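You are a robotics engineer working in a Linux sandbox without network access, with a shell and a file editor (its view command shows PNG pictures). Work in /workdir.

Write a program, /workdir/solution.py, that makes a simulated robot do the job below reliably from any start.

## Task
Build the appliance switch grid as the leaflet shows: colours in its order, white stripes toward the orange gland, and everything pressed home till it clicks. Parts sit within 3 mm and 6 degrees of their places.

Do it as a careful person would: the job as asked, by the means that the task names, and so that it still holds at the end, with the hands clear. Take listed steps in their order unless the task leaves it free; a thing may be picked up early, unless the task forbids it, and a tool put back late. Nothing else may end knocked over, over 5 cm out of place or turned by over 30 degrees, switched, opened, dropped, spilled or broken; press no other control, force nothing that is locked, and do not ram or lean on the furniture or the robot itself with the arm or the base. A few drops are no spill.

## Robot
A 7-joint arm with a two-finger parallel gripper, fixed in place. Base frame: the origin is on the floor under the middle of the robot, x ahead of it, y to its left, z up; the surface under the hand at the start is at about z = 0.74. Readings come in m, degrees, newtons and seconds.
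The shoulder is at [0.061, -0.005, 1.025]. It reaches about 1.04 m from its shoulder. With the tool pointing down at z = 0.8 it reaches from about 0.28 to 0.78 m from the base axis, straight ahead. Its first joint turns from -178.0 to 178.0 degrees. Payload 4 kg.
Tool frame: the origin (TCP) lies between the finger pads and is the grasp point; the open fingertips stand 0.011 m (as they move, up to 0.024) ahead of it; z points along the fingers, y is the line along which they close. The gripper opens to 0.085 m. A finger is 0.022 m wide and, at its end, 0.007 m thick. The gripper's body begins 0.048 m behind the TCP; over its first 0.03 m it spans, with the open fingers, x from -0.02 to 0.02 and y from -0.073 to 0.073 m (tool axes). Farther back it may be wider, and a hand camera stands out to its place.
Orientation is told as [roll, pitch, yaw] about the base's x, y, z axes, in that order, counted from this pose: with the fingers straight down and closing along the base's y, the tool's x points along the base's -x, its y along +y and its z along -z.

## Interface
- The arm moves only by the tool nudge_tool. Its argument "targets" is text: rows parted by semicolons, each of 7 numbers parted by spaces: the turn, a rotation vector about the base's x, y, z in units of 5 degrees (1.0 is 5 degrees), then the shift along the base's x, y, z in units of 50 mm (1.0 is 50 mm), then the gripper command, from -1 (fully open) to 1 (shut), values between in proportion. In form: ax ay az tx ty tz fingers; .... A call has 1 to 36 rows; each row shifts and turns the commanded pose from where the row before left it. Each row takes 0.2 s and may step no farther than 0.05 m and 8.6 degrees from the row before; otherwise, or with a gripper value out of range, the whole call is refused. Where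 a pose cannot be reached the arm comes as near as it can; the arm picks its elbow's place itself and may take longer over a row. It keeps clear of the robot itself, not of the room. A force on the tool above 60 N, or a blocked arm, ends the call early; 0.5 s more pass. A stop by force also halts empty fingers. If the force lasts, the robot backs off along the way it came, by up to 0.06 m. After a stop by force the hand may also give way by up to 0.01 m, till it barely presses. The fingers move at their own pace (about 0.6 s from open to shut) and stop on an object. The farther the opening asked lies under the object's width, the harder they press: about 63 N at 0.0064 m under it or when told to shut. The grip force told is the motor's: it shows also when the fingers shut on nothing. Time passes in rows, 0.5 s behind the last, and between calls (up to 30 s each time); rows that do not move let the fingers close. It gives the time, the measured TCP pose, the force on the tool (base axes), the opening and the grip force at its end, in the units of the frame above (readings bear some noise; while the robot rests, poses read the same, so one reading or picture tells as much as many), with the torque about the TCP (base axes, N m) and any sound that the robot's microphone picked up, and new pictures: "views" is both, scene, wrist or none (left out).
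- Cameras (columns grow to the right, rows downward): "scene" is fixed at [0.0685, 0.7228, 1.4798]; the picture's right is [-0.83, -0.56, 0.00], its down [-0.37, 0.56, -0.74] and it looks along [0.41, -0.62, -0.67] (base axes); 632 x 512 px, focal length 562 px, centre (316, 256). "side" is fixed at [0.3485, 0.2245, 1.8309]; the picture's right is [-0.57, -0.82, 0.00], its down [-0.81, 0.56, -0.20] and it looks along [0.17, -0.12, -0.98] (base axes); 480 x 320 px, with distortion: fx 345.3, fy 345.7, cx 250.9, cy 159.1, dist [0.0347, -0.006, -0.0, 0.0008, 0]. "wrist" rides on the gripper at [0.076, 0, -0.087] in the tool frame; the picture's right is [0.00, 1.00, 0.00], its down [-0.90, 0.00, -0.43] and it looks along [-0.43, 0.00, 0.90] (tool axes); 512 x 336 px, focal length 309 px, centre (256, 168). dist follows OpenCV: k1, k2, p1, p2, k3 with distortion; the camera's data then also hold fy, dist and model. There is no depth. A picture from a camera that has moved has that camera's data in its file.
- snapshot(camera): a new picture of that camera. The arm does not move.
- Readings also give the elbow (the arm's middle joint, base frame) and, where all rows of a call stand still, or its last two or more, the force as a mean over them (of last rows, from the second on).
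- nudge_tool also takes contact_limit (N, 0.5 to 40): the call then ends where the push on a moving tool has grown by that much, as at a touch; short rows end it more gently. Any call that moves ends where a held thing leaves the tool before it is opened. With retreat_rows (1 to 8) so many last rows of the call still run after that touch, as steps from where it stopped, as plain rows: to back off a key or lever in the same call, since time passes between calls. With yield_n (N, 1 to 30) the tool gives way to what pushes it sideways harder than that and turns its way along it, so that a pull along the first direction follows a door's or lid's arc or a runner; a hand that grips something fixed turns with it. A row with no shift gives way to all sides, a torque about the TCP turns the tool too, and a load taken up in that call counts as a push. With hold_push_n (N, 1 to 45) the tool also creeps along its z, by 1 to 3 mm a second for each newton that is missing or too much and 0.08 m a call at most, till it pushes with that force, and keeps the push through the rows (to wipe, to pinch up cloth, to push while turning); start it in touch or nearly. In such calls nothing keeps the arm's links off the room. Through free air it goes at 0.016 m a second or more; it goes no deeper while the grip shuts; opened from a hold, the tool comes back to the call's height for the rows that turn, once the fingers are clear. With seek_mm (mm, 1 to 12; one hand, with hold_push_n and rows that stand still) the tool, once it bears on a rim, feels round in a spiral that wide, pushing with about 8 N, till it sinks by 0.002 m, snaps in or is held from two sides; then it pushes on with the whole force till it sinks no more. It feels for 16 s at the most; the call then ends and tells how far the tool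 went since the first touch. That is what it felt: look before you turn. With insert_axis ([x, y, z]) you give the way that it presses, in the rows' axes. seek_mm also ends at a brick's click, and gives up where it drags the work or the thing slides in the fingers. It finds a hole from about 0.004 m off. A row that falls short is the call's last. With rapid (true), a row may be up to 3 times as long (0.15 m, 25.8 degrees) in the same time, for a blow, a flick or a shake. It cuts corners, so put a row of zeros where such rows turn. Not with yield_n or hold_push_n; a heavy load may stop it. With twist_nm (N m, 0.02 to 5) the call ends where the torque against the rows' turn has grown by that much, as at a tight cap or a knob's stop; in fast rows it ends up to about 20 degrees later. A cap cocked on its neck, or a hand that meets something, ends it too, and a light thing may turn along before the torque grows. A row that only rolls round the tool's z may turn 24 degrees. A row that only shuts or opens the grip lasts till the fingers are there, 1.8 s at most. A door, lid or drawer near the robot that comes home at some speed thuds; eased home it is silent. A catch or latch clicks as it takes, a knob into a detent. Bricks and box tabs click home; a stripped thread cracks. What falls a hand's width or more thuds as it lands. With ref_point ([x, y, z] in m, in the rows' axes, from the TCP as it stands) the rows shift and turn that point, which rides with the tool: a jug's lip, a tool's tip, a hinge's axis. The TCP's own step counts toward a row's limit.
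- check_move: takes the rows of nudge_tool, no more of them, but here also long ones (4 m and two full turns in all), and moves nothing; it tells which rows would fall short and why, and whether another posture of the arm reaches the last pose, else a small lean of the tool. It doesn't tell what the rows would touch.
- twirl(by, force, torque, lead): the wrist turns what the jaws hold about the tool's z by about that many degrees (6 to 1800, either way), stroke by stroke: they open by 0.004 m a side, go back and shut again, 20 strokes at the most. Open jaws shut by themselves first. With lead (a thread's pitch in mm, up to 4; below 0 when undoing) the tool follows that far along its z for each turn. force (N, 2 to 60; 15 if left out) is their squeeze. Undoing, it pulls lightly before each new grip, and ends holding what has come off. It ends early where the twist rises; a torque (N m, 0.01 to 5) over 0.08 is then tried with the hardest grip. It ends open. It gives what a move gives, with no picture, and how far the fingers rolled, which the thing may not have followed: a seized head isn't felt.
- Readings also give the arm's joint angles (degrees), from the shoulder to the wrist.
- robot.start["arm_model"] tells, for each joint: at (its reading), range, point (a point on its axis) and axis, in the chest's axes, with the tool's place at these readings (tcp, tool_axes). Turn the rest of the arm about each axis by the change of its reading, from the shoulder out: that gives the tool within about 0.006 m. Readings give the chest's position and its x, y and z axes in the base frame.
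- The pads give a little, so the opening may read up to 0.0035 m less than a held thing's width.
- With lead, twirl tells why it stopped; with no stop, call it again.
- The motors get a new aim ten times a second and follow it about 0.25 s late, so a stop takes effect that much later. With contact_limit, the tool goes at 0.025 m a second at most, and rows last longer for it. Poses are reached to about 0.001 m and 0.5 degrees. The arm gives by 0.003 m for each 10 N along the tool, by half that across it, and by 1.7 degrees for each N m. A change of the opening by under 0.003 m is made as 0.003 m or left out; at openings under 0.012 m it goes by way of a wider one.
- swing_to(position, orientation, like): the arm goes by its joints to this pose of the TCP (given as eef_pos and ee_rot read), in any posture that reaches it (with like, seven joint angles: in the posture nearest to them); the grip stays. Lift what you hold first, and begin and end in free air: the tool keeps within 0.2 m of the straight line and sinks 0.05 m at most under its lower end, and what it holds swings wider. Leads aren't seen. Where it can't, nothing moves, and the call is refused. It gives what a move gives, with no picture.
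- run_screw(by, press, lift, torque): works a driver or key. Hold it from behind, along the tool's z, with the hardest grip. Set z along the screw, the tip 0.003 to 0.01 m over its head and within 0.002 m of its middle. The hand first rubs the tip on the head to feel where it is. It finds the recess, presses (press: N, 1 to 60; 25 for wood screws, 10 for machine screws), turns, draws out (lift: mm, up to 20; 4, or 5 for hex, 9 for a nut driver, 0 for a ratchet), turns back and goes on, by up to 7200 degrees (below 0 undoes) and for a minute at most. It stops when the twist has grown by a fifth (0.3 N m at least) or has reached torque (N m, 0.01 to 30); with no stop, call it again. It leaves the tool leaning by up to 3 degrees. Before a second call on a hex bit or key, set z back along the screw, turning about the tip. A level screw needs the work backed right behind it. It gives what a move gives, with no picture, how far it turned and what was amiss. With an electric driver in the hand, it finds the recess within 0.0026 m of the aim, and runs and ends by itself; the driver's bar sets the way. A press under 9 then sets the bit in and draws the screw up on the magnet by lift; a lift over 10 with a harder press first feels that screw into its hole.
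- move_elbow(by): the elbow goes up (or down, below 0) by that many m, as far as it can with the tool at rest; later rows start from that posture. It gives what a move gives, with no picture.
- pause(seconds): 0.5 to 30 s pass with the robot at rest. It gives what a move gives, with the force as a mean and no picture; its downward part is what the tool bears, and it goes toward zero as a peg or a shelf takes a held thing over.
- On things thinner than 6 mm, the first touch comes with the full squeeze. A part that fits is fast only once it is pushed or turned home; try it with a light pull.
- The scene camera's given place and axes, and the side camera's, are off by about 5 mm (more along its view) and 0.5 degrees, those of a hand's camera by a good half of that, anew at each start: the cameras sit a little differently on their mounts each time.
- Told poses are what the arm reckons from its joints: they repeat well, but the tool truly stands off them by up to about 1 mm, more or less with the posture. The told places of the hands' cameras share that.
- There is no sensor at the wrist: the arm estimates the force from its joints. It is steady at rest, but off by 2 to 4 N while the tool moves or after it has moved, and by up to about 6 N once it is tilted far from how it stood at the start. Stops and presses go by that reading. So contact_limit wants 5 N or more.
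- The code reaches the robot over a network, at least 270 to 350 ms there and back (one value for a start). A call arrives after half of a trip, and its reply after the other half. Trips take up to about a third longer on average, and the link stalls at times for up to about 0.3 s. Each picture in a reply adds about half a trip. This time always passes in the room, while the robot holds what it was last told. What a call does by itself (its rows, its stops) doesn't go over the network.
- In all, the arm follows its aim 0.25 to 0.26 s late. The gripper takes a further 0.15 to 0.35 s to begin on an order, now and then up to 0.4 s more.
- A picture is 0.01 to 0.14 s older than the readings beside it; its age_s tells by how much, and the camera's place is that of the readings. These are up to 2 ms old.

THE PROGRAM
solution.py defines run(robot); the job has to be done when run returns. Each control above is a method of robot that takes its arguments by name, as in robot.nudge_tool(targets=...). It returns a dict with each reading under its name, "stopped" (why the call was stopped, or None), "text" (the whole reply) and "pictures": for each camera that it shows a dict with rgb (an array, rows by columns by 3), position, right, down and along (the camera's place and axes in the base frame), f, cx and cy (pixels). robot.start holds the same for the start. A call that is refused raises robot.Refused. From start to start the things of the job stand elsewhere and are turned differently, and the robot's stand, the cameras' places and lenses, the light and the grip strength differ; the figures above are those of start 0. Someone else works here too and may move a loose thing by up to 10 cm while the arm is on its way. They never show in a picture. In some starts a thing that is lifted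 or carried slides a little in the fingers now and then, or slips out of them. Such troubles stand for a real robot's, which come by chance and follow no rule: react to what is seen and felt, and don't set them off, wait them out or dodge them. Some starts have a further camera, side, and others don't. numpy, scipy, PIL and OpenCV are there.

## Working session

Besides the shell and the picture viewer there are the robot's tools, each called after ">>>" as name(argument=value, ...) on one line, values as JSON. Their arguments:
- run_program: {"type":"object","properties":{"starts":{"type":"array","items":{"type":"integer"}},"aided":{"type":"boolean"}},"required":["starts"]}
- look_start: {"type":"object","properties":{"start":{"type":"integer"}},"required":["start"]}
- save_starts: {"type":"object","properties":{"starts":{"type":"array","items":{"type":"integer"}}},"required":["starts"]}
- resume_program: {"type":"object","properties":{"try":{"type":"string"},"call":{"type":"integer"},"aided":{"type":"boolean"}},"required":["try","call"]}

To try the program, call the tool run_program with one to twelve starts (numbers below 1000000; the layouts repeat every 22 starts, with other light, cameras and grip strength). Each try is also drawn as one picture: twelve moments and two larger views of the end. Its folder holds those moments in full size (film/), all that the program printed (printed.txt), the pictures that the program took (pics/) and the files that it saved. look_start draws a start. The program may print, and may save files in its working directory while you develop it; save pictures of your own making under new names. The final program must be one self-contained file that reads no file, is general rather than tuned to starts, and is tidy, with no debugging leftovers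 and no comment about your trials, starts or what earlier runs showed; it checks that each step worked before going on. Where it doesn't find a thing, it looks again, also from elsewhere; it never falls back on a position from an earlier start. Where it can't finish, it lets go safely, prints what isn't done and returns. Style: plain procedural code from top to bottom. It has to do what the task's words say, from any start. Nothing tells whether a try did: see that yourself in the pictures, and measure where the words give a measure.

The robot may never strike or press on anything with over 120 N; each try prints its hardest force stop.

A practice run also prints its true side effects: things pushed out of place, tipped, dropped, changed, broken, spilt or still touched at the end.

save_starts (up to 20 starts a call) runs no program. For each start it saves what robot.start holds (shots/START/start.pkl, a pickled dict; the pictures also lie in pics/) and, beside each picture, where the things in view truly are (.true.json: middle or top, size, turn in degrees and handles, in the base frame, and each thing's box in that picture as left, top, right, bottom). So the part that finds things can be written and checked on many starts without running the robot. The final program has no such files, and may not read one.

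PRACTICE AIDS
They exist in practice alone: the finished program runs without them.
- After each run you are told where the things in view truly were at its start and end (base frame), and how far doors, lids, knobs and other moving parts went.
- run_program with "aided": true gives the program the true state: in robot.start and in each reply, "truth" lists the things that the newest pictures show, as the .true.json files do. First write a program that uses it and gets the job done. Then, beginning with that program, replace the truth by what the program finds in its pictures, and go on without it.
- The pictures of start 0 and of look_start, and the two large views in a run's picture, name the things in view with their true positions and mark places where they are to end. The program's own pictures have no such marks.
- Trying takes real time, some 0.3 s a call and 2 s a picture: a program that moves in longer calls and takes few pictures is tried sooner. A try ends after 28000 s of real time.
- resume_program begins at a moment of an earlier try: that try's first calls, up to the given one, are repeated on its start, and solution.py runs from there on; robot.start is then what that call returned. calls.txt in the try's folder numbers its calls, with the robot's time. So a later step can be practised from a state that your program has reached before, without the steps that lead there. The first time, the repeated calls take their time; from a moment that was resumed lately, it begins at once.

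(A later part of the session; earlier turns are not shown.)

```bash
cd /workdir && cat src/p5.py
```

```text
# ---------------------------------------------------------------- choosing a grip and a place to go with it

def stand_up_grip(kind):
    """About the grip, in a lying part's frame, with which it can be stood up."""
    return pose(turn(Y, 65) @ TOOL_DOWN, (0.026, 0, 0.026) if kind in ROUND else (0.0135, 0, 0.0225))


def make_hold(kind, axis, centre, width, play, lowest=-50, final=False):
    """A pair of faces to grip. In the plane between the fingers: where the pads bear, and what is in their way."""
    shape, centre, width = S.shapes[kind], np.multiply(centre, MM), width * MM
    plane = np.array([v for v in (Z, X, Y) if v @ axis == 0])
    grid = centre + np.mgrid[-40:40.1:0.5, -40:40.1:0.5].reshape(2, -1).T * MM @ plane

    def solid(distance):
        return [distance_to(shape, grid + side * distance * axis) < 0.1 * MM for side in (-1, 1)]

    in_way = grid[:, 2] < lowest * MM
    for distance in np.arange(width / 2 + 0.6 * MM, width / 2 + (play / 2 + 7) * MM, 2 * MM):
        in_way |= np.any(solid(distance), axis=0)
    return SimpleNamespace(axis=axis, centre=centre, plane=plane, width=width, gap=width + play * MM, final=final,
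                           grid=grid, in_way=in_way, face=grid[np.all(solid(width / 2 - 0.4 * MM), axis=0) & ~in_way])


def make_holds():
    """Frames and the plate are gripped through two windows, modules by the neck. Final holds suit the fitting."""
    holds = dict(frame=[make_hold("frame", X, (0, 0, 5), 61.2, 11, 1, True), make_hold("frame", Y, (0, 0, 5), 54, 12, 1)],
                 plate=[make_hold("plate", X, (0, y, 14.5), 61.2, 10, lowest, lowest > 10)
                        for y in (-30, 30) for lowest in (11.5, 4)],
                 fuse=[make_hold("fuse", Y, (0, 0, 20), 6.4, 10, 15.5, True), make_hold("fuse", Y, (0, 0, 16), 6.4, 10, 2)],
                 cap=[make_hold("cap", Y, (0, 0, 9), 16.6, 12, 2.5, True), make_hold("cap", Y, (0, 0, 7), 16.6, 12)])
    for kind in ("switch", "holder"):
        holds[kind] = [make_hold(kind, Y, (0, 0, 8), 26, 12, final=True), make_hold(kind, Y, (0, 0, -11), 42, 12),
                       make_hold(kind, X, (0, 0, -8), 21.5, 12)]
    holds["fuse"] += [make_hold("fuse", Z, (0, 0, 12.65), 25.3, 10), make_hold("fuse", Y, (0, 0, 23), 6.4, 6, 17)]
    holds["cap"].append(make_hold("cap", Z, (0, 0, 7.7), 15.4, 10))
    holds["holder"].append(make_hold("holder", Z, (0, 0, -5.25), 37.5, 12))
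    holds["switch"] += [make_hold("switch", Z, (0, y, -10.5), 27, 12) for y in (-18, 18)]  # beside the rocker
    return holds


def place_pads(hold, R, obstacles):
    """Poses of the hand, in the part's frame and turned by R, that lay the pads on the faces; each with that area.

    The first lays them on best. The second stays farther back, for when something is in the way.
    """
    shifts = np.arange(-9, 9.1)[:, None] * MM

    def depth_to_touch(points, margin):
        x, _, z = ((points - hold.centre) @ R).T
        return z - margin + np.interp((np.abs(x - shifts) - margin) / MM, (8, 10.1, 11, 11.1), (0, 0.9, 3, 1000)) * MM

    face = depth_to_touch(hold.face[::3], 0)
    depth = np.minimum(depth_to_touch(obstacles, MM).min(1), 0.012)
    area = 0.75 * (face < depth[:, None]).sum(1)
    k = np.argmax(area * (1 - np.abs(shifts[:, 0]) / 0.04))
    return [(pose(R, hold.centre + R @ (shifts[k, 0], 0, deep - tip_ahead(hold.width))), 0.75 * (face[k] < deep).sum())
            for deep in (depth[k], depth[k] - 0.004)]


def backed(H, distance):
    return moved(H, -distance * H[:3, 2])


def tilt(H):
    return angle(H[:3, 2], -Z)


def strain(H, gap, things):
    """How awkward it is to come to H along the fingers and to rise from it; infinite if it cannot be done."""
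    spare = spare_reach(H, backed(H, APPROACH), moved(H, 0.05 * Z))
    if spare < 2:
        return np.inf
    room, height = np.min([hand_room(backed(H, back), gap, things) for back in (0, 0.015, 0.03, APPROACH)], axis=0)
    if room < 1.5 * MM or height < 0.8 * MM:
        return np.inf
    return (tilt(H) / 45) ** 2 + 2 * ramp(spare, 20, 2) + 2 * ramp(room, 0.008, 0.001)


def obstacles_for(hold, T, support):
    """Points between the fingers' planes that the pads must not pass: of the part at T, the bench and its support."""
    lowest = apply(T, hold.grid)[:, 2] - abs(T[2, :3] @ hold.axis) * (hold.gap / 2 + 0.007)
    in_way = (hold.in_way | (lowest < S.bench + MM)).reshape(161, 161).astype("u1")
    coarse = hold.grid.reshape(161, 161, 3)[::2, ::2].reshape(-1, 3)
    for thing, side, distance in itertools.product(support, (-1, 1), (hold.width / 2, hold.gap / 2 + 0.007)):
        room = distance_to(S.shapes[thing.kind], apply(inv(thing.T) @ T, coarse + side * distance * hold.axis))
        in_way |= cv2.resize(room.reshape(81, 81), (161, 161)) < 0.8 * MM
    return hold.grid[(in_way > cv2.erode(in_way, None)).ravel()]


def suits_fitting(kind, hold, G):
    return hold.final and tilt(G) < (31 if kind == "fuse" else 4)


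def twins_at_rest(kind, rest):
    """The turns that let a part on its side lie on another side of the same shape."""
    return [T for T in twins(kind) if T[2, 2] > 0] if rest[2, 2] < 0.9 else [np.eye(4)]


def leans_for(kind, hold, rest):
    """The hand's turns on the hold with which the part can then rest so, or with no rest, be fitted.

    Each comes with the hand's tilt at that time, and with what is then in the way of the pads.
    """
    rests = [rest @ twin for twin in twins_at_rest(kind, rest)] if rest is not None else []
    obstacles, leans = functools.cache(lambda k: obstacles_for(hold, rests[k], [])), []
    for lean in range(0, 360, 5):
        z = turn(hold.axis, lean) @ -hold.plane[0]
        R = np.c_[np.cross(hold.axis, z), hold.axis, z]
        tilts = [tilt(T @ pose(R)) for T in rests]
        if not rests and suits_fitting(kind, hold, pose(R)):
            leans.append((R, 0, np.zeros((0, 3))))
        elif rests and min(tilts) < 72 and not (kind == "plate" and hold.final):
            leans.append((R, min(tilts), obstacles(np.argmin(tilts))))
    return leans


def grips_on(thing, rest):
    """The ways to grip the thing where it lies so that it can then rest so, or be fitted; the best first."""
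    kind, things = thing.kind, others(thing)
    points = apply(thing.T, S.shapes[kind].points)
    close = 0.011 if kind in ROUND and not thing.fixed else 0.004 if thing.tumbled else -np.inf
    support = [t for t in things if room_around(points, 0, [t]) < close]
    level = pose(turn(Z, heading(thing.T[2, :2])))
    grips = []
    for hold in S.holds[kind]:
        leans = leans_for(kind, hold, rest)
        for twin in [level @ twin for twin in twins(kind)] if kind in ROUND else [np.eye(4)]:
            T = thing.T @ twin
            usable = [lean for lean in leans if tilt(T @ pose(lean[0])) < 61]
            if not usable or abs(T[2, :3] @ hold.axis) > (0.8 if thing.tumbled and kind not in ROUND else 0.2):
                continue
            obstacles = obstacles_for(hold, T, support)
            for R, later, later_obstacles in usable:
                pads = place_pads(hold, R, np.vstack([obstacles, later_obstacles]))
                for (shallow, (G, area)), flip in itertools.product(enumerate(pads), (0, 180)):
                    G, share = G @ pose(turn(Z, flip)), area / min(len(hold.face) / 4, 200)
                    H = T @ G
                    if share > 0.12 and spare_reach(H) > 2:
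                        cost = ((tilt(H) / 45) ** 2 + 3 * ramp(share, 0.7, 0.1) + abs(joints_for(H)[0][6]) / 500
                                + shallow + (not hold.final))
                        grips.append(SimpleNamespace(hold=hold, twin=twin, G=G, H=H, cost=cost, later=(later / 45) ** 2))
    best = {}  # of grips that sit alike on the part, only the handiest
    for grip in sorted(grips, key=lambda grip: grip.cost):
        key = id(grip.hold), *(grip.G[:3] / MM).round().ravel()
        rival = best[key].cost if key in best else np.inf
        if grip.cost < rival - 0.05:
            grip.cost += strain(grip.H, grip.hold.gap, things)
            if grip.cost < rival:
                best[key] = grip
    return sorted(best.values(), key=lambda grip: grip.cost + grip.later)


def seat_for(place, thing, hold, G):
    """The pose in its place that the thing can be brought to with this grip, or None."""
    if not suits_fitting(thing.kind, hold, G):
        return None
    if thing.kind == "plate":
        seat = twin_nearest("plate", place.T, thing.T)
        return seat if (seat[:3, :3] @ hold.centre) @ S.box.T[:3, 0] > 0 and spare_reach(seat @ G) > 8 else None
    best = np.inf, None
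    for twin in twins(thing.kind):
        H = place.T @ twin @ G
        across = abs(H[:3, 1] @ S.box.T[:3, 0])
        if thing.kind not in ROUND or across > 0.99 or tilt(G) > 4:
            cost = strain(H, hold.width + 0.004, others(thing, S.box, place.site)) if thing.kind in ROUND else 0
            cost += abs(joints_for(H)[0][6]) / 500 - across / 2
            if cost < best[0]:
                best = cost, place.T @ twin
    return best[1]


def rest_for(thing, rest, hold, G, spots):
    """A pose on the bench, resting in the given way, that the thing can be brought to with this grip; or None."""
    best, things = (7, None), others(thing)
    if max(hand_room(rest @ twin @ G, hold.gap, [])[1] for twin in twins_at_rest(thing.kind, rest)) < 0.8 * MM:
        return best
    for rank, cell in enumerate(spots):
        yaws = heading(cell - S.shoulder) + np.arange(0, 360, 20)
        for yaw in [heading(thing.T[:3, 0])] if thing.kind == "plate" else yaws:
            base = pose(turn(Z, yaw), cell * (1, 1, 0)) @ rest
            later = None
            for twin in twins_at_rest(thing.kind, rest):
                H = base @ twin @ G
                cost = 0.1 * rank + abs(joints_for(H)[0][6]) / 200
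                if abs(H[2, 1]) < 0.2 and tilt(H) < 72 and cost + (tilt(H) / 45) ** 2 < best[0]:
                    if later is None:
                        later = strain(base @ stand_up_grip(thing.kind), 0.038, things) if rest[2, 2] < 0.9 else 0
                    cost += later if cost + later > best[0] else later + strain(H, hold.gap, things)
                    if cost < best[0]:
                        best = cost, base @ twin
    return best


def ways_to_rest(kind):
    """How a part may be put down on the way: upright, or else on its side."""
    upright, side = np.eye(3), turn(Y, -90 if kind in ROUND else -85)
    return [resting(kind, R) for R in ([upright] if kind in ("frame", "plate") else [upright, side])]


def rest_for_load():
    """A free place on the bench for the held part, as it sits in the fingers; or None."""
    load = S.load
    spots = free_spots(S.shapes[load.kind].radius, others(), S.aim[:3, 3])
    for rest in ways_to_rest(load.kind):
        goal = rest_for(load, rest, load.hold, inv(load.held), spots)[1]
        if goal is not None:
            return goal
    return None


def plan_move(thing, place):
    """A grip on the thing and its goal: its place if that grip allows it, else a handier pose on the bench."""
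    for grip in grips_on(thing, None) if place is not None else ():
        if seat_for(place, thing, grip.hold, grip.G) is not None:
            return grip, None
    spots = free_spots(S.shapes[thing.kind].radius, others(thing), middle(thing))
    for rest in ways_to_rest(thing.kind):
        best = np.inf, None, None
        for grip in grips_on(thing, rest)[:24]:
            if grip.cost + grip.later + 0.5 < best[0]:
                cost, T = rest_for(thing, rest, grip.hold, grip.G, spots)
                if T is not None and grip.cost + cost < best[0]:
                    best = grip.cost + cost, grip, T
        if best[1] is not None:
            return best[1:]
    return None, None


def plan_slide(thing):
    """A pose of the shut fingers beside the thing, and a shift that slides it to a handier place; or None."""
    points, centre, things = apply(thing.T, S.shapes[thing.kind].points), middle(thing), others(thing)
    if points[:, 2].min() > S.bench + 0.003:
        return None
    height, outward = max(points[:, 2].max() - S.bench - 0.008, 0.003), heading(centre - S.shoulder)
    best = -0.02, None
    for yaw in heading(S.box.T[:3, 0]) + np.arange(0, 360, 15):
        way = turn(Z, yaw) @ X
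        shift = 0.075 * way
        rooms = [min(room_around(points + k / 4 * shift + 0.003 * Z, 0, things), 0.04) for k in range(5)]
        if min(rooms) < min(rooms[0] - 0.001, 0.003) or not well_on_bench(centre + shift):
            continue
        before, after = (max(abs(norm((p - S.shoulder)[:2]) - 0.55), 0.15) for p in (centre, centre + shift))
        gain = rooms[-1] - rooms[0] + 0.5 * (before - after)
        stances = [(outward + 180, lean) for lean in (0, 25, 45, 57)] + [(yaw + 90, 0), (yaw - 90, 0)]
        for (facing, lean), aside in itertools.product(stances, (0, 0.009, -0.009)):
            if gain - abs(aside) < best[0]:
                continue
            H = backed(pose(turn(Z, facing) @ turn(Y, lean) @ TOOL_DOWN, centre + aside * np.cross(Z, way)), tip_ahead(0))
            H = moved(H, (height - hand_room(H, 0, [])[1]) * Z)
            while hand_room(H, 0, [thing])[0] < 0.004:
                H = moved(H, -0.002 * way)
            effort = strain(H, 0, others()) + max(strain(moved(H, k / 2 * shift), 0, things) for k in (1, 2))
            if gain - abs(aside) - 0.001 * effort > best[0]:
                best = gain - abs(aside) - 0.001 * effort, (H, shift)
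    return best[1]
```

```bash
cd /workdir && cat src/p6.py; cat src/dev.py; cat mk.py; cat dv.py; cat sm.sh
```

```text
# ---------------------------------------------------------------- picking up and putting down

def name_of(thing):
    return f"{thing.colour} {thing.kind}"


def let_go(gap):
    """Open the fingers and draw the hand back along them."""
    if S.load is not None:
        S.load.T, S.load.range, S.load = hand() @ S.load.held, np.inf, None
    set_opening(gap)
    follow([backed(S.aim, APPROACH)])


def lift():
    """Raise the held part, first drawing it out from under whatever overhangs it."""
    points = apply(S.aim @ S.load.held, S.shapes[S.load.kind].points)

    def room(shift, things):
        return min(room_around(points + shift + height * Z, 0, things) for height in np.arange(0.004, 0.05, 0.004))

    if room(0, [t for t in others() if room_around(points, 0, [t]) > 0.003]) < 0.003:
        shifts = [distance * turn(Z, yaw) @ X for distance in (0, 0.01, 0.02, 0.035) for yaw in range(0, 360, 30)]
        shift = max(shifts, key=lambda shift: min(room(shift, others()), 0.006) - 0.05 * norm(shift))
        dbg("  draw out", shift * 1000)
        follow([moved(S.aim, 0.004 * Z), moved(S.aim, shift + 0.004 * Z)], 0.01)
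    follow([moved(S.aim, 0.05 * Z)])


def pick_up(thing, grip):
    """Grip the thing after a last look at it, and lift it. Tells whether it is in the hand."""
    hold, shape = grip.hold, S.shapes[thing.kind]
    S.fingers = finger_command(hold.gap)
    if not travel(backed(grip.H, APPROACH)):
        return False
    raise_elbow()
    view = take_view()
    take_in(view, spared=thing)
    if thing.fixed:
        there = stands_in_rack(thing, view)
    else:
        thing.T, _ = fit(shape, thing.T, [thing.view, view], others(thing), (3, 3, 0, 0, 0, 5), (5, 4, 3, 2))
        thing.T, support = fit(shape, thing.T, [view], others(thing), (0.3, 0.3, 0, 0, 0, 0.5), (3, 2, 1.5))
        _, filled, _ = agreement(view, thing, clutter(view, thing.kind, thing.colour, 0, thing))
        there = min(support, filled) > 0.25 and support + filled > 0.9
        dbg("last look", round(support, 2), round(float(filled), 2))
    H = thing.T @ grip.twin @ grip.G
    dbg("  shift", (H - grip.H)[:3, 3] * 1000, "turn", turn_between(grip.H, H))
    thing.tumbled = False
    if not there or hand_room(H, hold.gap, others(thing))[0] < 0:
        return False
    follow([backed(H, 0.03)])
    follow([H], 0.004, contact_limit=8)
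    miss = (inv(hand()) @ H)[:3, 3]
    if miss[2] < 0.0025:
        set_opening(0)
    dbg("  miss", miss * 1000, "gap", opening())
    if abs(opening() - hold.width) > 0.002:
        let_go(hold.gap)
        return False
    thing.T, thing.fixed = thing.T @ grip.twin, False
    thing.held, thing.hold, thing.trail = moved(inv(grip.G), miss * (1, 0, 1)), hold, []
    S.load = thing
    lift()
    return True


def measure_load(view):
    """Fit the held part where it sits between the pads; it may have slid or turned there."""
    load, shape, axes = S.load, S.shapes[S.load.kind], view.hand[:3, :3]
    spread, starts = (3, 0.15, 2, 0.2, 3, 0.2), itertools.product(range(-12, 13, 3), range(-6, 13, 3), (0, -12, 12))
    if load.kind in ROUND:  # too little shows of these for more than a slide straight down
        spread, starts = (0.2, 0.1, 0.2, 0.2, 0.5, 0.2), [(*(-slide * axes[2, ::2]), 0) for slide in range(-3, 10)]
    best = -1, 0, None
    for x, z, spin in starts:
        R = turn(Y, spin)
        start = pose(R, (x * MM, 0, z * MM) + (np.eye(3) - R) @ apply(load.held, load.hold.centre)) @ load.held
        T, support = fit(shape, view.hand @ start, [view], (), spread, (5, 4, 3, 2, 1.5), axes)
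        change = inv(view.hand) @ T
        doubt = norm((change - load.held)[:3, 3]) / 0.05 + norm(turn_between(load.held, change)) / 150
        best = max(best, (support - doubt, support, change), key=lambda entry: entry[0])
    _, support, change = best
    dbg("  load", round(support, 2), (change - load.held)[:3, 3] * 1000, turn_between(load.held, change))
    if support > 0.4:
        load.held = change
    load.T = view.hand @ load.held
    return support > 0.4


def put_down(goal):
    """Set the held part on the bench: at about this pose, or else wherever there is room."""
    load = S.load
    for attempt in range(4):
        goal = rest_for_load() if goal is None else goal
        if goal is not None and travel(moved(goal @ inv(load.held), 0.05 * Z)):
            margin = 0.006 if measure_load(take_view()) else 0.025
            H = goal @ inv(load.held)
            follow([moved(H, (margin + 0.006) * Z)])
            follow([moved(H, -margin * Z)], 0.003, contact_limit=6)
            dbg("  down at", (hand() - H)[:3, 3] * 1000)
            if (hand() - H)[2, 3] < margin or attempt == 3:
                let_go(load.hold.gap)
                load.T = goal
                return
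        if goal is not None:
            S.bare &= norm((BENCH_GRID - goal[:3, 3])[..., :2], axis=2) > 0.03
        goal = None
    raise Stuck(f"there is no place to put the {name_of(load)} down")


def slide(thing):
    """Push a part that cannot be gripped where it lies along the bench. Tells whether it was pushed."""
    H, shift = plan_slide(thing) or (None, None)
    S.fingers = finger_command(0)
    if H is None or not travel(backed(H, APPROACH)):
        return False
    dbg("  slide", name_of(thing), middle(thing), shift, round(tilt(H)))
    take_view()
    pushed = follow([H], 0.004, contact_limit=8)
    if pushed:
        follow([moved(H, shift)], 0.004, contact_limit=10)
        thing.T, thing.tumbled = moved(thing.T, (S.aim - H)[:3, 3]), False
    follow([backed(moved(S.aim, -0.05 * shift), APPROACH)])
    return pushed


def find_dropped():
    """Clear the hand, and look for the part back along the way that it was carried."""
    load, S.load = S.load, None
    points = [S.aim[:3, 3]] + [point for leg in load.trail[::-1] for point in leg]
    follow([moved(S.aim, 0.06 * Z)])
    if hasattr(load, "slot"):  # a fuse may have dropped back into its hole
        load.T, load.fixed = S.rack.T @ load.slot, True
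        if look_at(load):
            return
    forget(load)
    search(load.kind, load.colour, points)


# ---------------------------------------------------------------- fitting a part in its place

def sight_error(view, centre, radius=0.05):
    """The small shift by which the assembly, around the centre, shows off its known pose in this view."""
    edges = [outline(view, S.shapes[t.kind], t.T, [u for u in S.things if u is not t]) for t in S.assembly]
    points, along = (np.concatenate(column) for column in zip(*edges))
    nearness = 1 / (1 + (norm(points - centre, axis=1) / radius) ** 2)
    so_far, error = np.zeros(6), np.eye(4)
    for reach in (5, 4, 3, 2, 1.5):
        offset, weight, slope = match_edges(view, apply(error, points), along, reach)
        rows = motion_rows(slope, points - centre)
        so_far += robust_step(rows, offset, weight * nearness, reach, (1.5, 1.5, 0.7, 0.1, 0.1, 0.3), so_far)
        R = turn(so_far[3:])
        error = pose(R, centre - R @ centre + so_far[:3] * MM)
    dbg("  sight", so_far, len(points))
    return error


def stripe_side(view, T):
    """How much whiter the rocker of the switch at T is at its +y end than at its -y end, as a logarithm."""
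    patch = np.mgrid[-4:4.1:0.5, 5:7.1:0.5, 16:17][..., 0].transpose(1, 2, 0) * MM
    ends = [sample(view.rgb, project(view, apply(T, patch * (1, side, 1)))).min(axis=2).mean() for side in (1, -1)]
    return np.log((ends[0] + 4) / (ends[1] + 4))


def push(force, seat, rows=8, **options):
    """Push toward the seat with this force."""
    nudge([S.aim] * rows, hold_push_n=force, insert_axis=[float(v) for v in -seat[:3, 2]], **options)


def height_over(seat):
    return (hand() @ S.load.held - seat)[2, 3]


def aim_at(seat, height):
    """Hover over the seat, look at the part and the assembly together, and give the seat as it shows."""
    load = S.load
    H = moved(seat @ inv(load.held), height * Z)
    if not over_box(S.aim, 0):  # turn the part beside the box, not over it
        way = (S.aim - H)[:3, 3] * (1, 1, 0)
        stops = [moved(H, share * way) for share in np.linspace(0, 1, 30)]
        beside = [T for T in stops if not over_box(T, S.shapes[load.kind].radius)] + stops[-1:]
        if spare_reach(beside[0]) > 2 and travel(beside[0]):
            raise_elbow()
    if not travel(H):
        return None
    raise_elbow()
    view = take_view()
    if not measure_load(view):
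        return None
    if load.kind == "fuse":
        return sight_error(view, apply(seat, ENTRY["fuse"] * Z), 0.008) @ seat
    return sight_error(view, seat[:3, 3]) @ seat


def thread(seat, entry):
    """Lower the held part into its opening until it meets the catch. Gives the seat as it showed, or None."""
    for attempt in range(4):
        seen = aim_at(seat, entry + 0.012)
        if seen is None:
            return None
        H = seen @ inv(S.load.held)
        follow([moved(H, (entry + 0.003) * Z)])
        for limit in (7, 14):  # a lead-in needs some push to steer the hand
            if height_over(seen) > entry - 0.004:
                follow([moved(H, -0.002 * Z)], 0.003, contact_limit=limit)
                dbg("  touch at", round(height_over(seen) * 1000, 1), (hand() - H)[:2, 3] * 1000)
        if attempt and height_over(seen) > entry - 0.003:
            push(10, seen, seek_mm=3)
            push(2, seen)
            dbg("  sought", round(height_over(seen) * 1000, 1), (hand() - H)[:2, 3] * 1000)
        if height_over(seen) < entry - 0.003:
            return seen
        follow([moved(S.aim, 0.012 * Z)])
    return None


def press(stroke):
    """From a light touch, press straight down, harder each time, until a click.

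    The arm is springy: each step also takes out the side force and the lean that the last one caused.
    The press ends if the hand sinks well beyond the stroke, as when the part slides in the fingers.
    """
    start, idle, total = hand(), force(), np.zeros((2, 3))
    outward = (start[:3, 3] - S.shoulder) * (1, 1, 0) / apart(start, pose(p=S.shoulder))
    goals, clicked = [14, 24, 33, 41, 47, 52, 54], False
    while goals and start[2, 3] - hand()[2, 3] < stroke + 0.004:
        goal, felt = goals.pop(0), (force() - idle) * total.any()
        down = (goal - felt[2]) * 0.52 * MM
        step = np.array([turn_between(hand(), start) + down / MM * 0.1 * np.cross(Z, outward),
                         felt * (1, 1, 0) * 0.4 * MM - down * (Z + 0.25 * outward)])
        send([step / 3] * 3 + [0 * step] * 2)
        total = 0 * total if S.reply["stopped"] else total + step  # a stop takes the load off
        dbg("  push", goal, force() - idle, (hand() - start)[:3, 3] * 1000, turn_between(start, hand()), "snap" in S.reply["text"], S.reply["stopped"] or "")
        if "heard: snap" in S.reply["text"] and not clicked:
            goals, clicked = [min(goal, 40)], True
    if total.any():
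        total[1] -= (hand() - start)[2, 3] * Z
        send([-total / 3] * 3)
    S.aim = hand()
    dbg("  eased", force() - idle, (hand() - start)[:3, 3] * 1000)


def look_in_place(kind, seat):
    """Look at the part that was let go at its seat. Gives its pose, or None, and the seat as it shows."""
    view = take_view()
    error = sight_error(view, seat[:3, 3])
    fits = [fit(S.shapes[kind], moved(error @ seat, height * MM * Z), [view], S.assembly, (0.7, 0.7, 2, 0.5, 0.5, 1),
                (5, 4, 3, 2, 1.5)) for height in range(0, 19, 3)]
    T, support = max(fits, key=lambda pair: pair[1] - (pair[0] - seat)[2, 3] / 0.1)
    dbg("  seated", round(support, 2), (T - error @ seat)[:3, 3] * 1000, turn_between(error @ seat, T))
    return T if support > 0.5 else None, error @ seat


def press_from_above(kind, T, seen):
    """Press the part that stands at T down with the fingertips. Gives how far over its seat it stood."""
    gap, level = PRESS_ON[kind]
    H = pose(turn(Z, heading(S.aim[:3, 0]) + 180) @ TOOL_DOWN, apply(seen, (0, 0, level + tip_ahead(gap))))
    proud = max(0, (T - seen)[2, 3])
    S.fingers = finger_command(gap)
    follow([moved(H, (proud + 0.02) * Z)])
    set_opening(gap)
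    follow([moved(H, -0.002 * Z)], 0.003, contact_limit=6)
    height = (hand() - H)[2, 3]
    dbg("  fingertips at", height * 1000)
    if height < ENTRY[kind] - 0.003:
        press(height)
    else:  # it rides on something: draw it over its seat
        follow([moved(S.aim, (seen - T)[:3, 3] * (1, 1, 0), turn_between(T, seen) * Z)], 0.001)
    follow([moved(H, (APPROACH + 0.015) * Z)])
    return height


def lower_plate(seat):
    """The fingers cannot follow the plate down between the switches, so it is let go just above its seat."""
    seen = aim_at(seat, 0.024)
    if seen is not None:
        tips = (seen @ inv(S.load.held))[2, 3] - tip_ahead(opening())
        H = moved(seen @ inv(S.load.held), (seen[2, 3] + 0.0225 - tips) * Z)
        follow([moved(H, 0.006 * Z)])
        follow([H], 0.003, contact_limit=7)
        dbg("  release at", round(height_over(seen) * 1000, 1), (hand() - H)[:2, 3] * 1000)
    return seen


def fit_in(place):
    """Bring the held part home in its place. Tells whether it is."""
    load, kind, clicks = S.load, S.load.kind, S.clicks
    seat = seat_for(place, load, load.hold, inv(load.held))
    if kind == "switch":
        view = take_view()
        side = stripe_side(view, load.T) if measure_load(view) else 0
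        dbg("  stripe", side)
        seat = place.T @ pose(turn(Z, 0 if side > 0 else 180)) if abs(side) > 0.25 else None
    if seat is None:
        return False
    seen = lower_plate(seat) if kind == "plate" else thread(seat, ENTRY[kind])
    if seen is None:
        return False
    if kind not in ("fuse", "plate"):
        press(height_over(seen))
    let_go(load.hold.width + (0.006 if kind == "plate" else 0.009))
    forget(load)
    for _ in range(5):
        T, seen = look_in_place(kind, seat)
        if T is None:
            search(kind, load.colour, [seat[:3, 3]])
            return False
        proud = (T - seen)[2, 3]
        if proud > 0.0028 or kind != "fuse" and S.clicks == clicks:
            proud = press_from_above(kind, T, seen) + 0.001
        if proud < 0.0028 and (kind == "fuse" or S.clicks > clicks):
            return True
    raise Stuck(f"the {name_of(place)} did not click home")


# ---------------------------------------------------------------- the job

# the height over its seat at which a part enters; the opening and the level at which fingertips can press on it
ENTRY = dict(frame=0.0095, switch=0.024, holder=0.024, fuse=0.0133, cap=0.012, plate=0.006)
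PRESS_ON = dict(frame=(0.0494, 0.01), switch=(0.031, 0.003), holder=(0.031, 0.003), fuse=(0, 0.0253), cap=(0, 0.0154),
                plate=(0, 0.016))
FUSE_FOR = dict(green="brown", blue="brown", yellow="black", red="red")


def list_places(order):
    """Every part's place in the box, in the order of the leaflet's steps."""
    def place(kind, colour, x, y, z, site=None):
        T = S.box.T @ pose(turn(Z, -90), np.multiply((x, y, z), MM))
< truncated lines 331-334 >
..."grey", x, 0, 46) for x in (30, -30)]
    switches = [place("switch", colour, 30, y, 56, frames[0]) for colour, y in zip(order, ys)]
    holders = [place("holder", "white", -30, y, 56, frames[1]) for y in ys]
    fuses = [place("fuse", FUSE_FOR[colour], -30, y, 56.2, holder) for colour, y, holder in zip(order, ys, holders)]
    caps = [place("cap", "black", -30, y, 69.5, fuse) for y, fuse in zip(ys, fuses)]
    return frames + switches + holders + fuses + caps + [place("plate", "white", 0, 0, 52)]


def next_to_move(place, passed_over, last_seen):
    """A loose part for the place, else one that is in its way, else the plate, under which it may lie."""
    if not loose(place.kind, place.colour) and not search(place.kind, place.colour, last_seen):
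        parts = [t for t in loose("plate", "white") if t.T[2, 3] > S.bench + 0.01]
    else:
        parts = loose(place.kind, place.colour)
        gaps = [(norm(middle(t) - middle(parts[0])) - S.shapes[t.kind].radius, t) for t in others() if not t.fixed]
        parts += [t for gap, t in sorted(gaps, key=lambda pair: pair[0]) if gap < 0.12]
    for thing in parts:
        if not any(thing is other for other in passed_over):
            return thing
    raise Stuck(f"a {name_of(place)} cannot be {'gripped' if passed_over else 'found'}")


def choose(place):
    """The part to move next, freshly seen, with a grip on it and its goal."""
    passed_over, slides, last_seen = [], 0, [middle(t) for t in S.things if t.kind == "stand"]
    for _ in range(16):
        thing = next_to_move(place, passed_over, last_seen)
        if look_at(thing):
            if thing.kind == "cap":
                find_open_end(thing)
            grip, goal = plan_move(thing, place if name_of(thing) == name_of(place) else None)
            if grip is not None:
                return thing, grip, goal
            if slides < 3 and name_of(thing) == name_of(place) and slide(thing):
                slides += 1
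            else:
                passed_over.append(thing)
        else:
            forget(thing)
            last_seen = [middle(thing) + shift for shift in (0, 0.1 * X, 0.1 * Y, -0.1 * X, -0.1 * Y)]
    raise Stuck(f"a {name_of(place)} cannot be made out")


def install(place):
    for _ in range(14):
        thing, grip, goal = choose(place)
        dbg(name_of(thing), middle(thing), "tilt", round(angle(thing.T[:3, 2], Z)), "merit", round(getattr(thing, "merit", 0), 2), "grip", round(grip.hold.width * 1000), round(tilt(grip.H)), round(grip.cost, 2), "final" if goal is None else (goal[:3, 3], round(angle(goal[:3, 2], Z)), round(tilt(goal @ grip.G))))
        try:
            if pick_up(thing, grip) and goal is None and fit_in(place):
                S.things.append(place)
                S.assembly.append(place)
                return
            if S.load is not None:
                put_down(goal)
        except Dropped:
            print(f"The {name_of(thing)} slipped out of the fingers.")
            find_dropped()
    raise Stuck(f"the {name_of(place)} would not go in")


def set_up(robot):
    S.robot, S.reply, S.fingers, S.clicks = robot, robot.start, -1.0, 0
    S.hand_offset, S.camera_fix, S.hand_cache = np.eye(4), np.eye(4), {}
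    S.things, S.load, S.bench, S.bare = [], None, 0.74, np.zeros(BENCH_GRID.shape[:2], bool)
    S.shapes = make_shapes()
    S.holds = make_holds()
    S.mount = inv(told_pose()) @ camera_place(robot.start["pictures"]["wrist"])
    S.sightings, S.bias, S.aim, S.places = [], np.zeros(3), told_pose(), []
    read_arm(robot.start)


def clear_hand():
    """Put down whatever is still held, and rise clear of the work."""
    try:
        if S.load is not None:
            follow([moved(S.aim, 0.05 * Z)])
            put_down(None)
    except (Stuck, Dropped, S.robot.Refused):
        S.load = None
        follow([moved(S.aim, -0.3 * Z)], 0.003, contact_limit=6)
        let_go(opening() + 0.01)
    follow([moved(S.aim, 0.08 * Z)])


def run(robot):
    set_up(robot)
    try:
        S.places = list_places(survey())
        while S.places:
            install(S.places[0])
            S.places.pop(0)
        print("The switch grid is built.")
    except (Stuck, robot.Refused) as reason:
        print(f"Stopped: {reason}. Not fitted: {', '.join(map(name_of, S.places)) or 'everything'}.")
    clear_hand()


# ======== development wrapper (not part of the final file)
import pickle as _pickle, time as _time, builtins as _b
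_out = open('out.txt', 'w')
LOG = []
def dbg(*a): _b.print(f'[{len(LOG)-1+_base}]', *a, file=_out, flush=True)
print = dbg
np.set_printoptions(precision=2, suppress=True, linewidth=220)
_known = ('stops so far','clock','eef_pos','ee_rot','wrist_force','mean force','ft_torque','finger_gap','finger_force','joint angles','elbow','chest position','chest axes',"joints allow a turn about the tool's z of")
class _Spy:
    def __init__(self, robot):
        self.robot, self.start, self.Refused = robot, robot.start, robot.Refused
        if INJECT and isinstance(INJECT[0], dict):
            rng = np.random.default_rng(int(abs(sum(robot.start['eef_pos'])) * 1e4)); chance = INJECT.pop(0)
            for k, kind in enumerate(['frame'] * 2 + ['switch'] * 4 + ['holder'] * 4 + ['fuse'] * 4 + ['cap'] * 4 + ['plate']):
                if rng.random() < chance.get(kind, 0): INJECT.append((k + 1, 'travel', round(rng.uniform(0.05, 0.55), 2)))
            _b.print('[0] inject', INJECT, file=_out)
        _pickle.dump(robot.start, open('first.pkl', 'wb')); LOG.append(dict(robot.start, tag='start')); self.calls = open('moves.txt', 'w'); self.spent = 0
    def __getattr__(self, name):
        def call(**kw):
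            import sys
            f = sys._getframe(1); tag = []
            while f and f.f_code.co_name not in ('run', '_run', 'install'): tag.append(f.f_code.co_name); f = f.f_back
            if name == 'nudge_tool' and INJECT and S.load is not None and _count[0] >= INJECT[0][0] and INJECT[0][1] in '<'.join(tag):
                if INJECT[0][2] >= 1: INJECT[0] = (*INJECT[0][:2], INJECT[0][2] - 1)
                else:
                    spec = INJECT.pop(0); rows = kw['targets'].split(';'); rows = rows[:int(len(rows) * spec[2])]
                    if rows: self.robot.nudge_tool(targets=';'.join(rows))
                    self.robot.nudge_tool(targets=';'.join([f'{spec[3] if len(spec) > 3 else "0 0 0 0 0 0"} {finger_command(opening() + 0.005):.3f}'] * 4)); kw = dict(targets='0 0 0 0 0 0 1')
                    LOG.extend([dict({k: v for k, v in LOG[-1].items() if k != 'pictures'}, tag='inject')] * (1 + bool(rows)))
            t = _time.time(); r = getattr(self.robot, name)(**kw); self.spent += _time.time() - t
            full = dict({k: v for k, v in LOG[-1].items() if k not in ('pictures', 'state')}, **r); full['tag'] = '<'.join(x for x in tag if x not in ('nudge', 'follow', '<genexpr>'))
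            LOG.append(full)
            extra = [l[:70] for l in r.get('text', '').split('\n') if l.split(':')[0] not in _known]
            opts = {k: (np.round(v, 2).tolist() if isinstance(v, list) else v) for k, v in kw.items() if k not in ('targets', 'camera', 'position', 'orientation', 'like')}
            _b.print(len(LOG) - 1 + _base, full['tag'][:50], opts or '', full['clock'], full['eef_pos'], full['ee_rot'], 'F', full.get('mean force') if 'mean force' in r else full['wrist_force'], 'g', full['finger_gap'], full['finger_force'], 'q', [int(a) for a in full['joint angles']], extra or '', file=self.calls, flush=True)
            return r
        return call
def _dump():
    import copy
    keep = {k: v for k, v in vars(S).items() if k not in ('robot', 'reply', 'shapes', 'holds', 'hand_cache')}
    views = [(t, vars(t).pop('view')) for t in S.things if hasattr(t, 'view')]
    holds = [(t, vars(t).pop('hold')) for t in S.things if hasattr(t, 'hold')]
    _pickle.dump(keep, open(f'state_{len(LOG) - 1 + _base:04d}.pkl', 'wb'))
    for t, v in views: t.view = v
    for t, v in holds: t.hold = v
_install, _survey, _list, _set_up, _base = install, survey, list_places, set_up, 0
_count = [0]
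def install(place):
    _count[0] += 1; _dump(); dbg('=====', 21 - len(S.places), place.kind, place.colour, 'clock', S.reply['clock']); _install(place)
def survey():
    order = _survey()
    dbg(order, 'fix', S.camera_fix[:3,3]*1000, turn_between(np.eye(4), S.camera_fix), 'hand', S.hand_offset[:3,3]*1000, 'mount', S.mount[:3,3]*1000, 'bias', S.bias*1000, 'box', S.box.T[:3, 3], round(heading(S.box.T[:3, 0]), 2))
    dbg(' '.join(f"{t.kind[:2]}-{t.colour[:2]}({middle(t)[0]:.3f},{middle(t)[1]:.3f},{angle(t.T[:3,2],Z):.0f},{getattr(t,'merit',0):.1f})" for t in S.things))
    return order
if RESUME:
    _state = _pickle.loads(__import__('base64').b64decode(RESUME[1])); _base = RESUME[0]
    def set_up(robot):
        robot.start.update({k: v for k, v in _pickle.loads(__import__('base64').b64decode(RESUME[2])).items() if k not in robot.start or k == 'pictures'})
        _set_up(robot); vars(S).update(_state); [vars(t).setdefault('tumbled', False) for t in S.things + S.places]
    survey = lambda: None
    list_places = lambda order: _state['places'][:STOP]
_run = run
def run(robot):
    t = _time.time(); spy = _Spy(robot)
    try: _run(spy)
    except Exception:
        import traceback; dbg(traceback.format_exc()); raise
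    finally:
        dbg('real time', round(_time.time() - t), 'in calls', round(spy.spent), 'pictures', sum(bool(r.get('pictures')) for r in LOG))
        _pickle.dump(LOG, open('log.pkl', 'wb'))
# python3 mk.py [run call] : build solution.py (dev), optionally for resuming
from lg import rundir
import sys,glob,base64,pickle,os
src=''.join(open(f).read() for f in sorted(glob.glob('/workdir/src/p[0-9].py')))
if os.environ.get('TEST'): src+='\n'+open(os.environ['TEST']).read()
res='None'
if len(sys.argv)>2:
    d=rundir(sys.argv[1]); n=int(sys.argv[2]); s=int(d.split('start')[1])
    l0=pickle.load(open(d+'/first.pkl' if os.path.exists(d+'/first.pkl') else f'/workdir/shots/{s}/start.pkl','rb'))
    extra={'arm_model':l0['arm_model'],'pictures':{'wrist':{k:v for k,v in l0['pictures']['wrist'].items() if k!='rgb'}}}
    res=repr((n,base64.b64encode(open(f'{d}/state_{n:04d}.pkl','rb').read()).decode(),base64.b64encode(pickle.dumps(extra)).decode()))
open('/workdir/solution.py','w').write(src+'\nRESUME = '+res+'\nINJECT = '+os.environ.get('INJ','[]')+'\nSTOP = '+os.environ.get('STOP','99')+'\n'+open('/workdir/src/dev.py').read())
# offline helpers on top of the real sources
from lg import rundir
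import sys,glob,time,pickle; sys.path.insert(0,'/workdir')
from lg import L,tile,show,tags
for f in sorted(glob.glob('/workdir/src/p[0-9].py')): exec(compile(open(f).read(),f,'exec'))
np.set_printoptions(precision=4,suppress=True,linewidth=200)
def init(start):
    S.reply=start; S.hand_offset=np.eye(4); S.camera_fix=np.eye(4); S.hand_cache={}; S.things=[]; S.load=None; S.bench=.74; S.bias=np.zeros(3)
    if not hasattr(S,"shapes"): S.shapes=make_shapes(); S.holds=make_holds()
    read_arm(start); S.mount=inv(told_pose())@camera_place(start['pictures']['wrist'])
def LV(log,i): return make_view(log[i]['pictures']['wrist'],log[i]['finger_gap'])
def draw(view,things,sc=2,crop=None,label=True,fing=False):
    im=cv2.resize(view.rgb.astype('u1'),None,fx=sc,fy=sc,interpolation=cv2.INTER_CUBIC); allp=[]
    if fing:
        cs,_=cv2.findContours(cv2.resize(view.fingers,None,fx=sc,fy=sc,interpolation=0),0,1); cv2.drawContours(im,cs,-1,(255,0,255),1)
    for t in things:
        P,_=outline(view,S.shapes[t.kind],t.T,[o for o in things if o is not t])
        if not len(P): continue
        uv=(project(view,P)+.5)*sc-.5; allp.append(uv)
        for p in uv: cv2.circle(im,tuple((p*16).round().astype(int).tolist()),8,(0,255,255),-1,cv2.LINE_AA,4)
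        if label and hasattr(t,'merit'): cv2.putText(im,f'{t.kind[:2]}{t.merit:.2f}',tuple(uv.min(0).astype(int).tolist()),0,.4,(0,0,255),1)
    if crop and allp:
        p=allp[0]; lo=np.maximum(p.min(0)-crop*sc,0).astype(int); hi=(p.max(0)+crop*sc).astype(int); im=im[lo[1]:hi[1],lo[0]:hi[0]]
    return im
def cmap(view):
    c=colours(view); im=np.zeros(view.rgb.shape,'f4')+(120,100,70)
    for n,col in dict(brown=(90,40,0),white=(255,255,255),black=(0,0,0),green=(0,200,0),blue=(0,0,255),red=(255,0,0),yellow=(255,255,0),orange=(255,128,0)).items():
        a=c[n][...,None]; im=im*(1-a)+a*np.array(col)
    return im.astype('u1')
dbg=print
def restore(run,n=None):
    d=rundir(run); log=L(run); init(log[0])
    fs=sorted(glob.glob(d+'/state_*.pkl')); base=0
    if 'RESUME = (' in open(d+'/solution.py').read(): base=int(fs[0][-8:-4])
    f=[f for f in fs if n is None or int(f[-8:-4])<=n][-1]
    vars(S).update(pickle.load(open(f,'rb'))); [vars(t).setdefault('tumbled', False) for t in S.things]
    return [None]*base+log
def NS(kind,T,colour='white'): return SimpleNamespace(kind=kind,T=T,colour=colour)
#!/bin/bash
# compact view of a run: sm.sh RUN [from-call]
python3 - "$@" <<'PY'
import sys,glob,re
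a=sys.argv[1].split('.'); d=glob.glob(f'/workdir/runs/{int(a[0]):03d}_start'+(a[1] if len(a)>1 else '*'))[0]; lo=int(sys.argv[2]) if len(sys.argv)>2 else 0; hi=int(sys.argv[3]) if len(sys.argv)>3 else 9999
out=[];n=0
for l in open(d+'/out.txt'):
    m=re.match(r'\[(\d+)\] (.*)',l.rstrip())
    if not m: out.append('\n'+l.rstrip()[:200]); continue
    n=int(m[1]); t=re.sub(r'\s+',' ',m[2]).replace('[ ','[').replace('array','').strip()
    if not lo<=n<=hi or t.startswith(('shift','eased','bo-mi','sight','plain')): continue
    if t.startswith('push'):
        if 'True' in t or 'stop' in t: out.append(' |click@'+t.split()[1]+(' blocked' if 'stop' in t else ''))
        continue
    t=re.sub(r'(-?\d+\.\d{3,})',lambda k:'%.2f'%float(k[1]),t)
    if t.startswith(('load','seated')): t=re.sub(r'(-?\d+\.\d+)',lambda k:'%.1f'%float(k[1]),t)
    if t.startswith('miss'): t='gap '+t.split()[-1] if abs(float(re.findall(r'-?\d+\.\d*',t)[2]))<1.2 else t
    if t.startswith(('gap','miss','stripe')): continue
    v=[float(x) for x in re.findall(r'-?\d+\.?\d*',t)]
    if t.startswith('last look') and v[0]>.6 and v[1]>.7: continue
    if t.startswith('in rack') and v[0]>.6: continue
    if t.startswith('load') and v[0]>.6 and max(map(abs,v[1:4]))<1.6 and max(map(abs,v[4:]))<2.5: continue
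    if t.startswith('seated') and v[0]>.6 and max(map(abs,v[1:]))<1.3: out.append(' ok'); continue
    if t.startswith('down at') and abs(v[2])<1.5: continue
    if t.startswith('touch at'): t='touch '+t.split()[2]
    if t.startswith('====='): out.append(f'\n[{n}] #{t.split()[1]} t{v[-1]:.0f}'); continue
    if ' merit ' in t: out.append(' >'+re.sub(r'[\[\](),]','',t).replace('tilt ','t').replace('merit ','m').replace('grip ','g').replace(' 0.',' .').replace('switch ','').replace('white ','').replace('grey ','')); continue
    out.append((f'\n[{n}] ' if not m[2].startswith(('  ','last','in rack')) else ' |')+t[:260])
print(''.join(out))
PY
```

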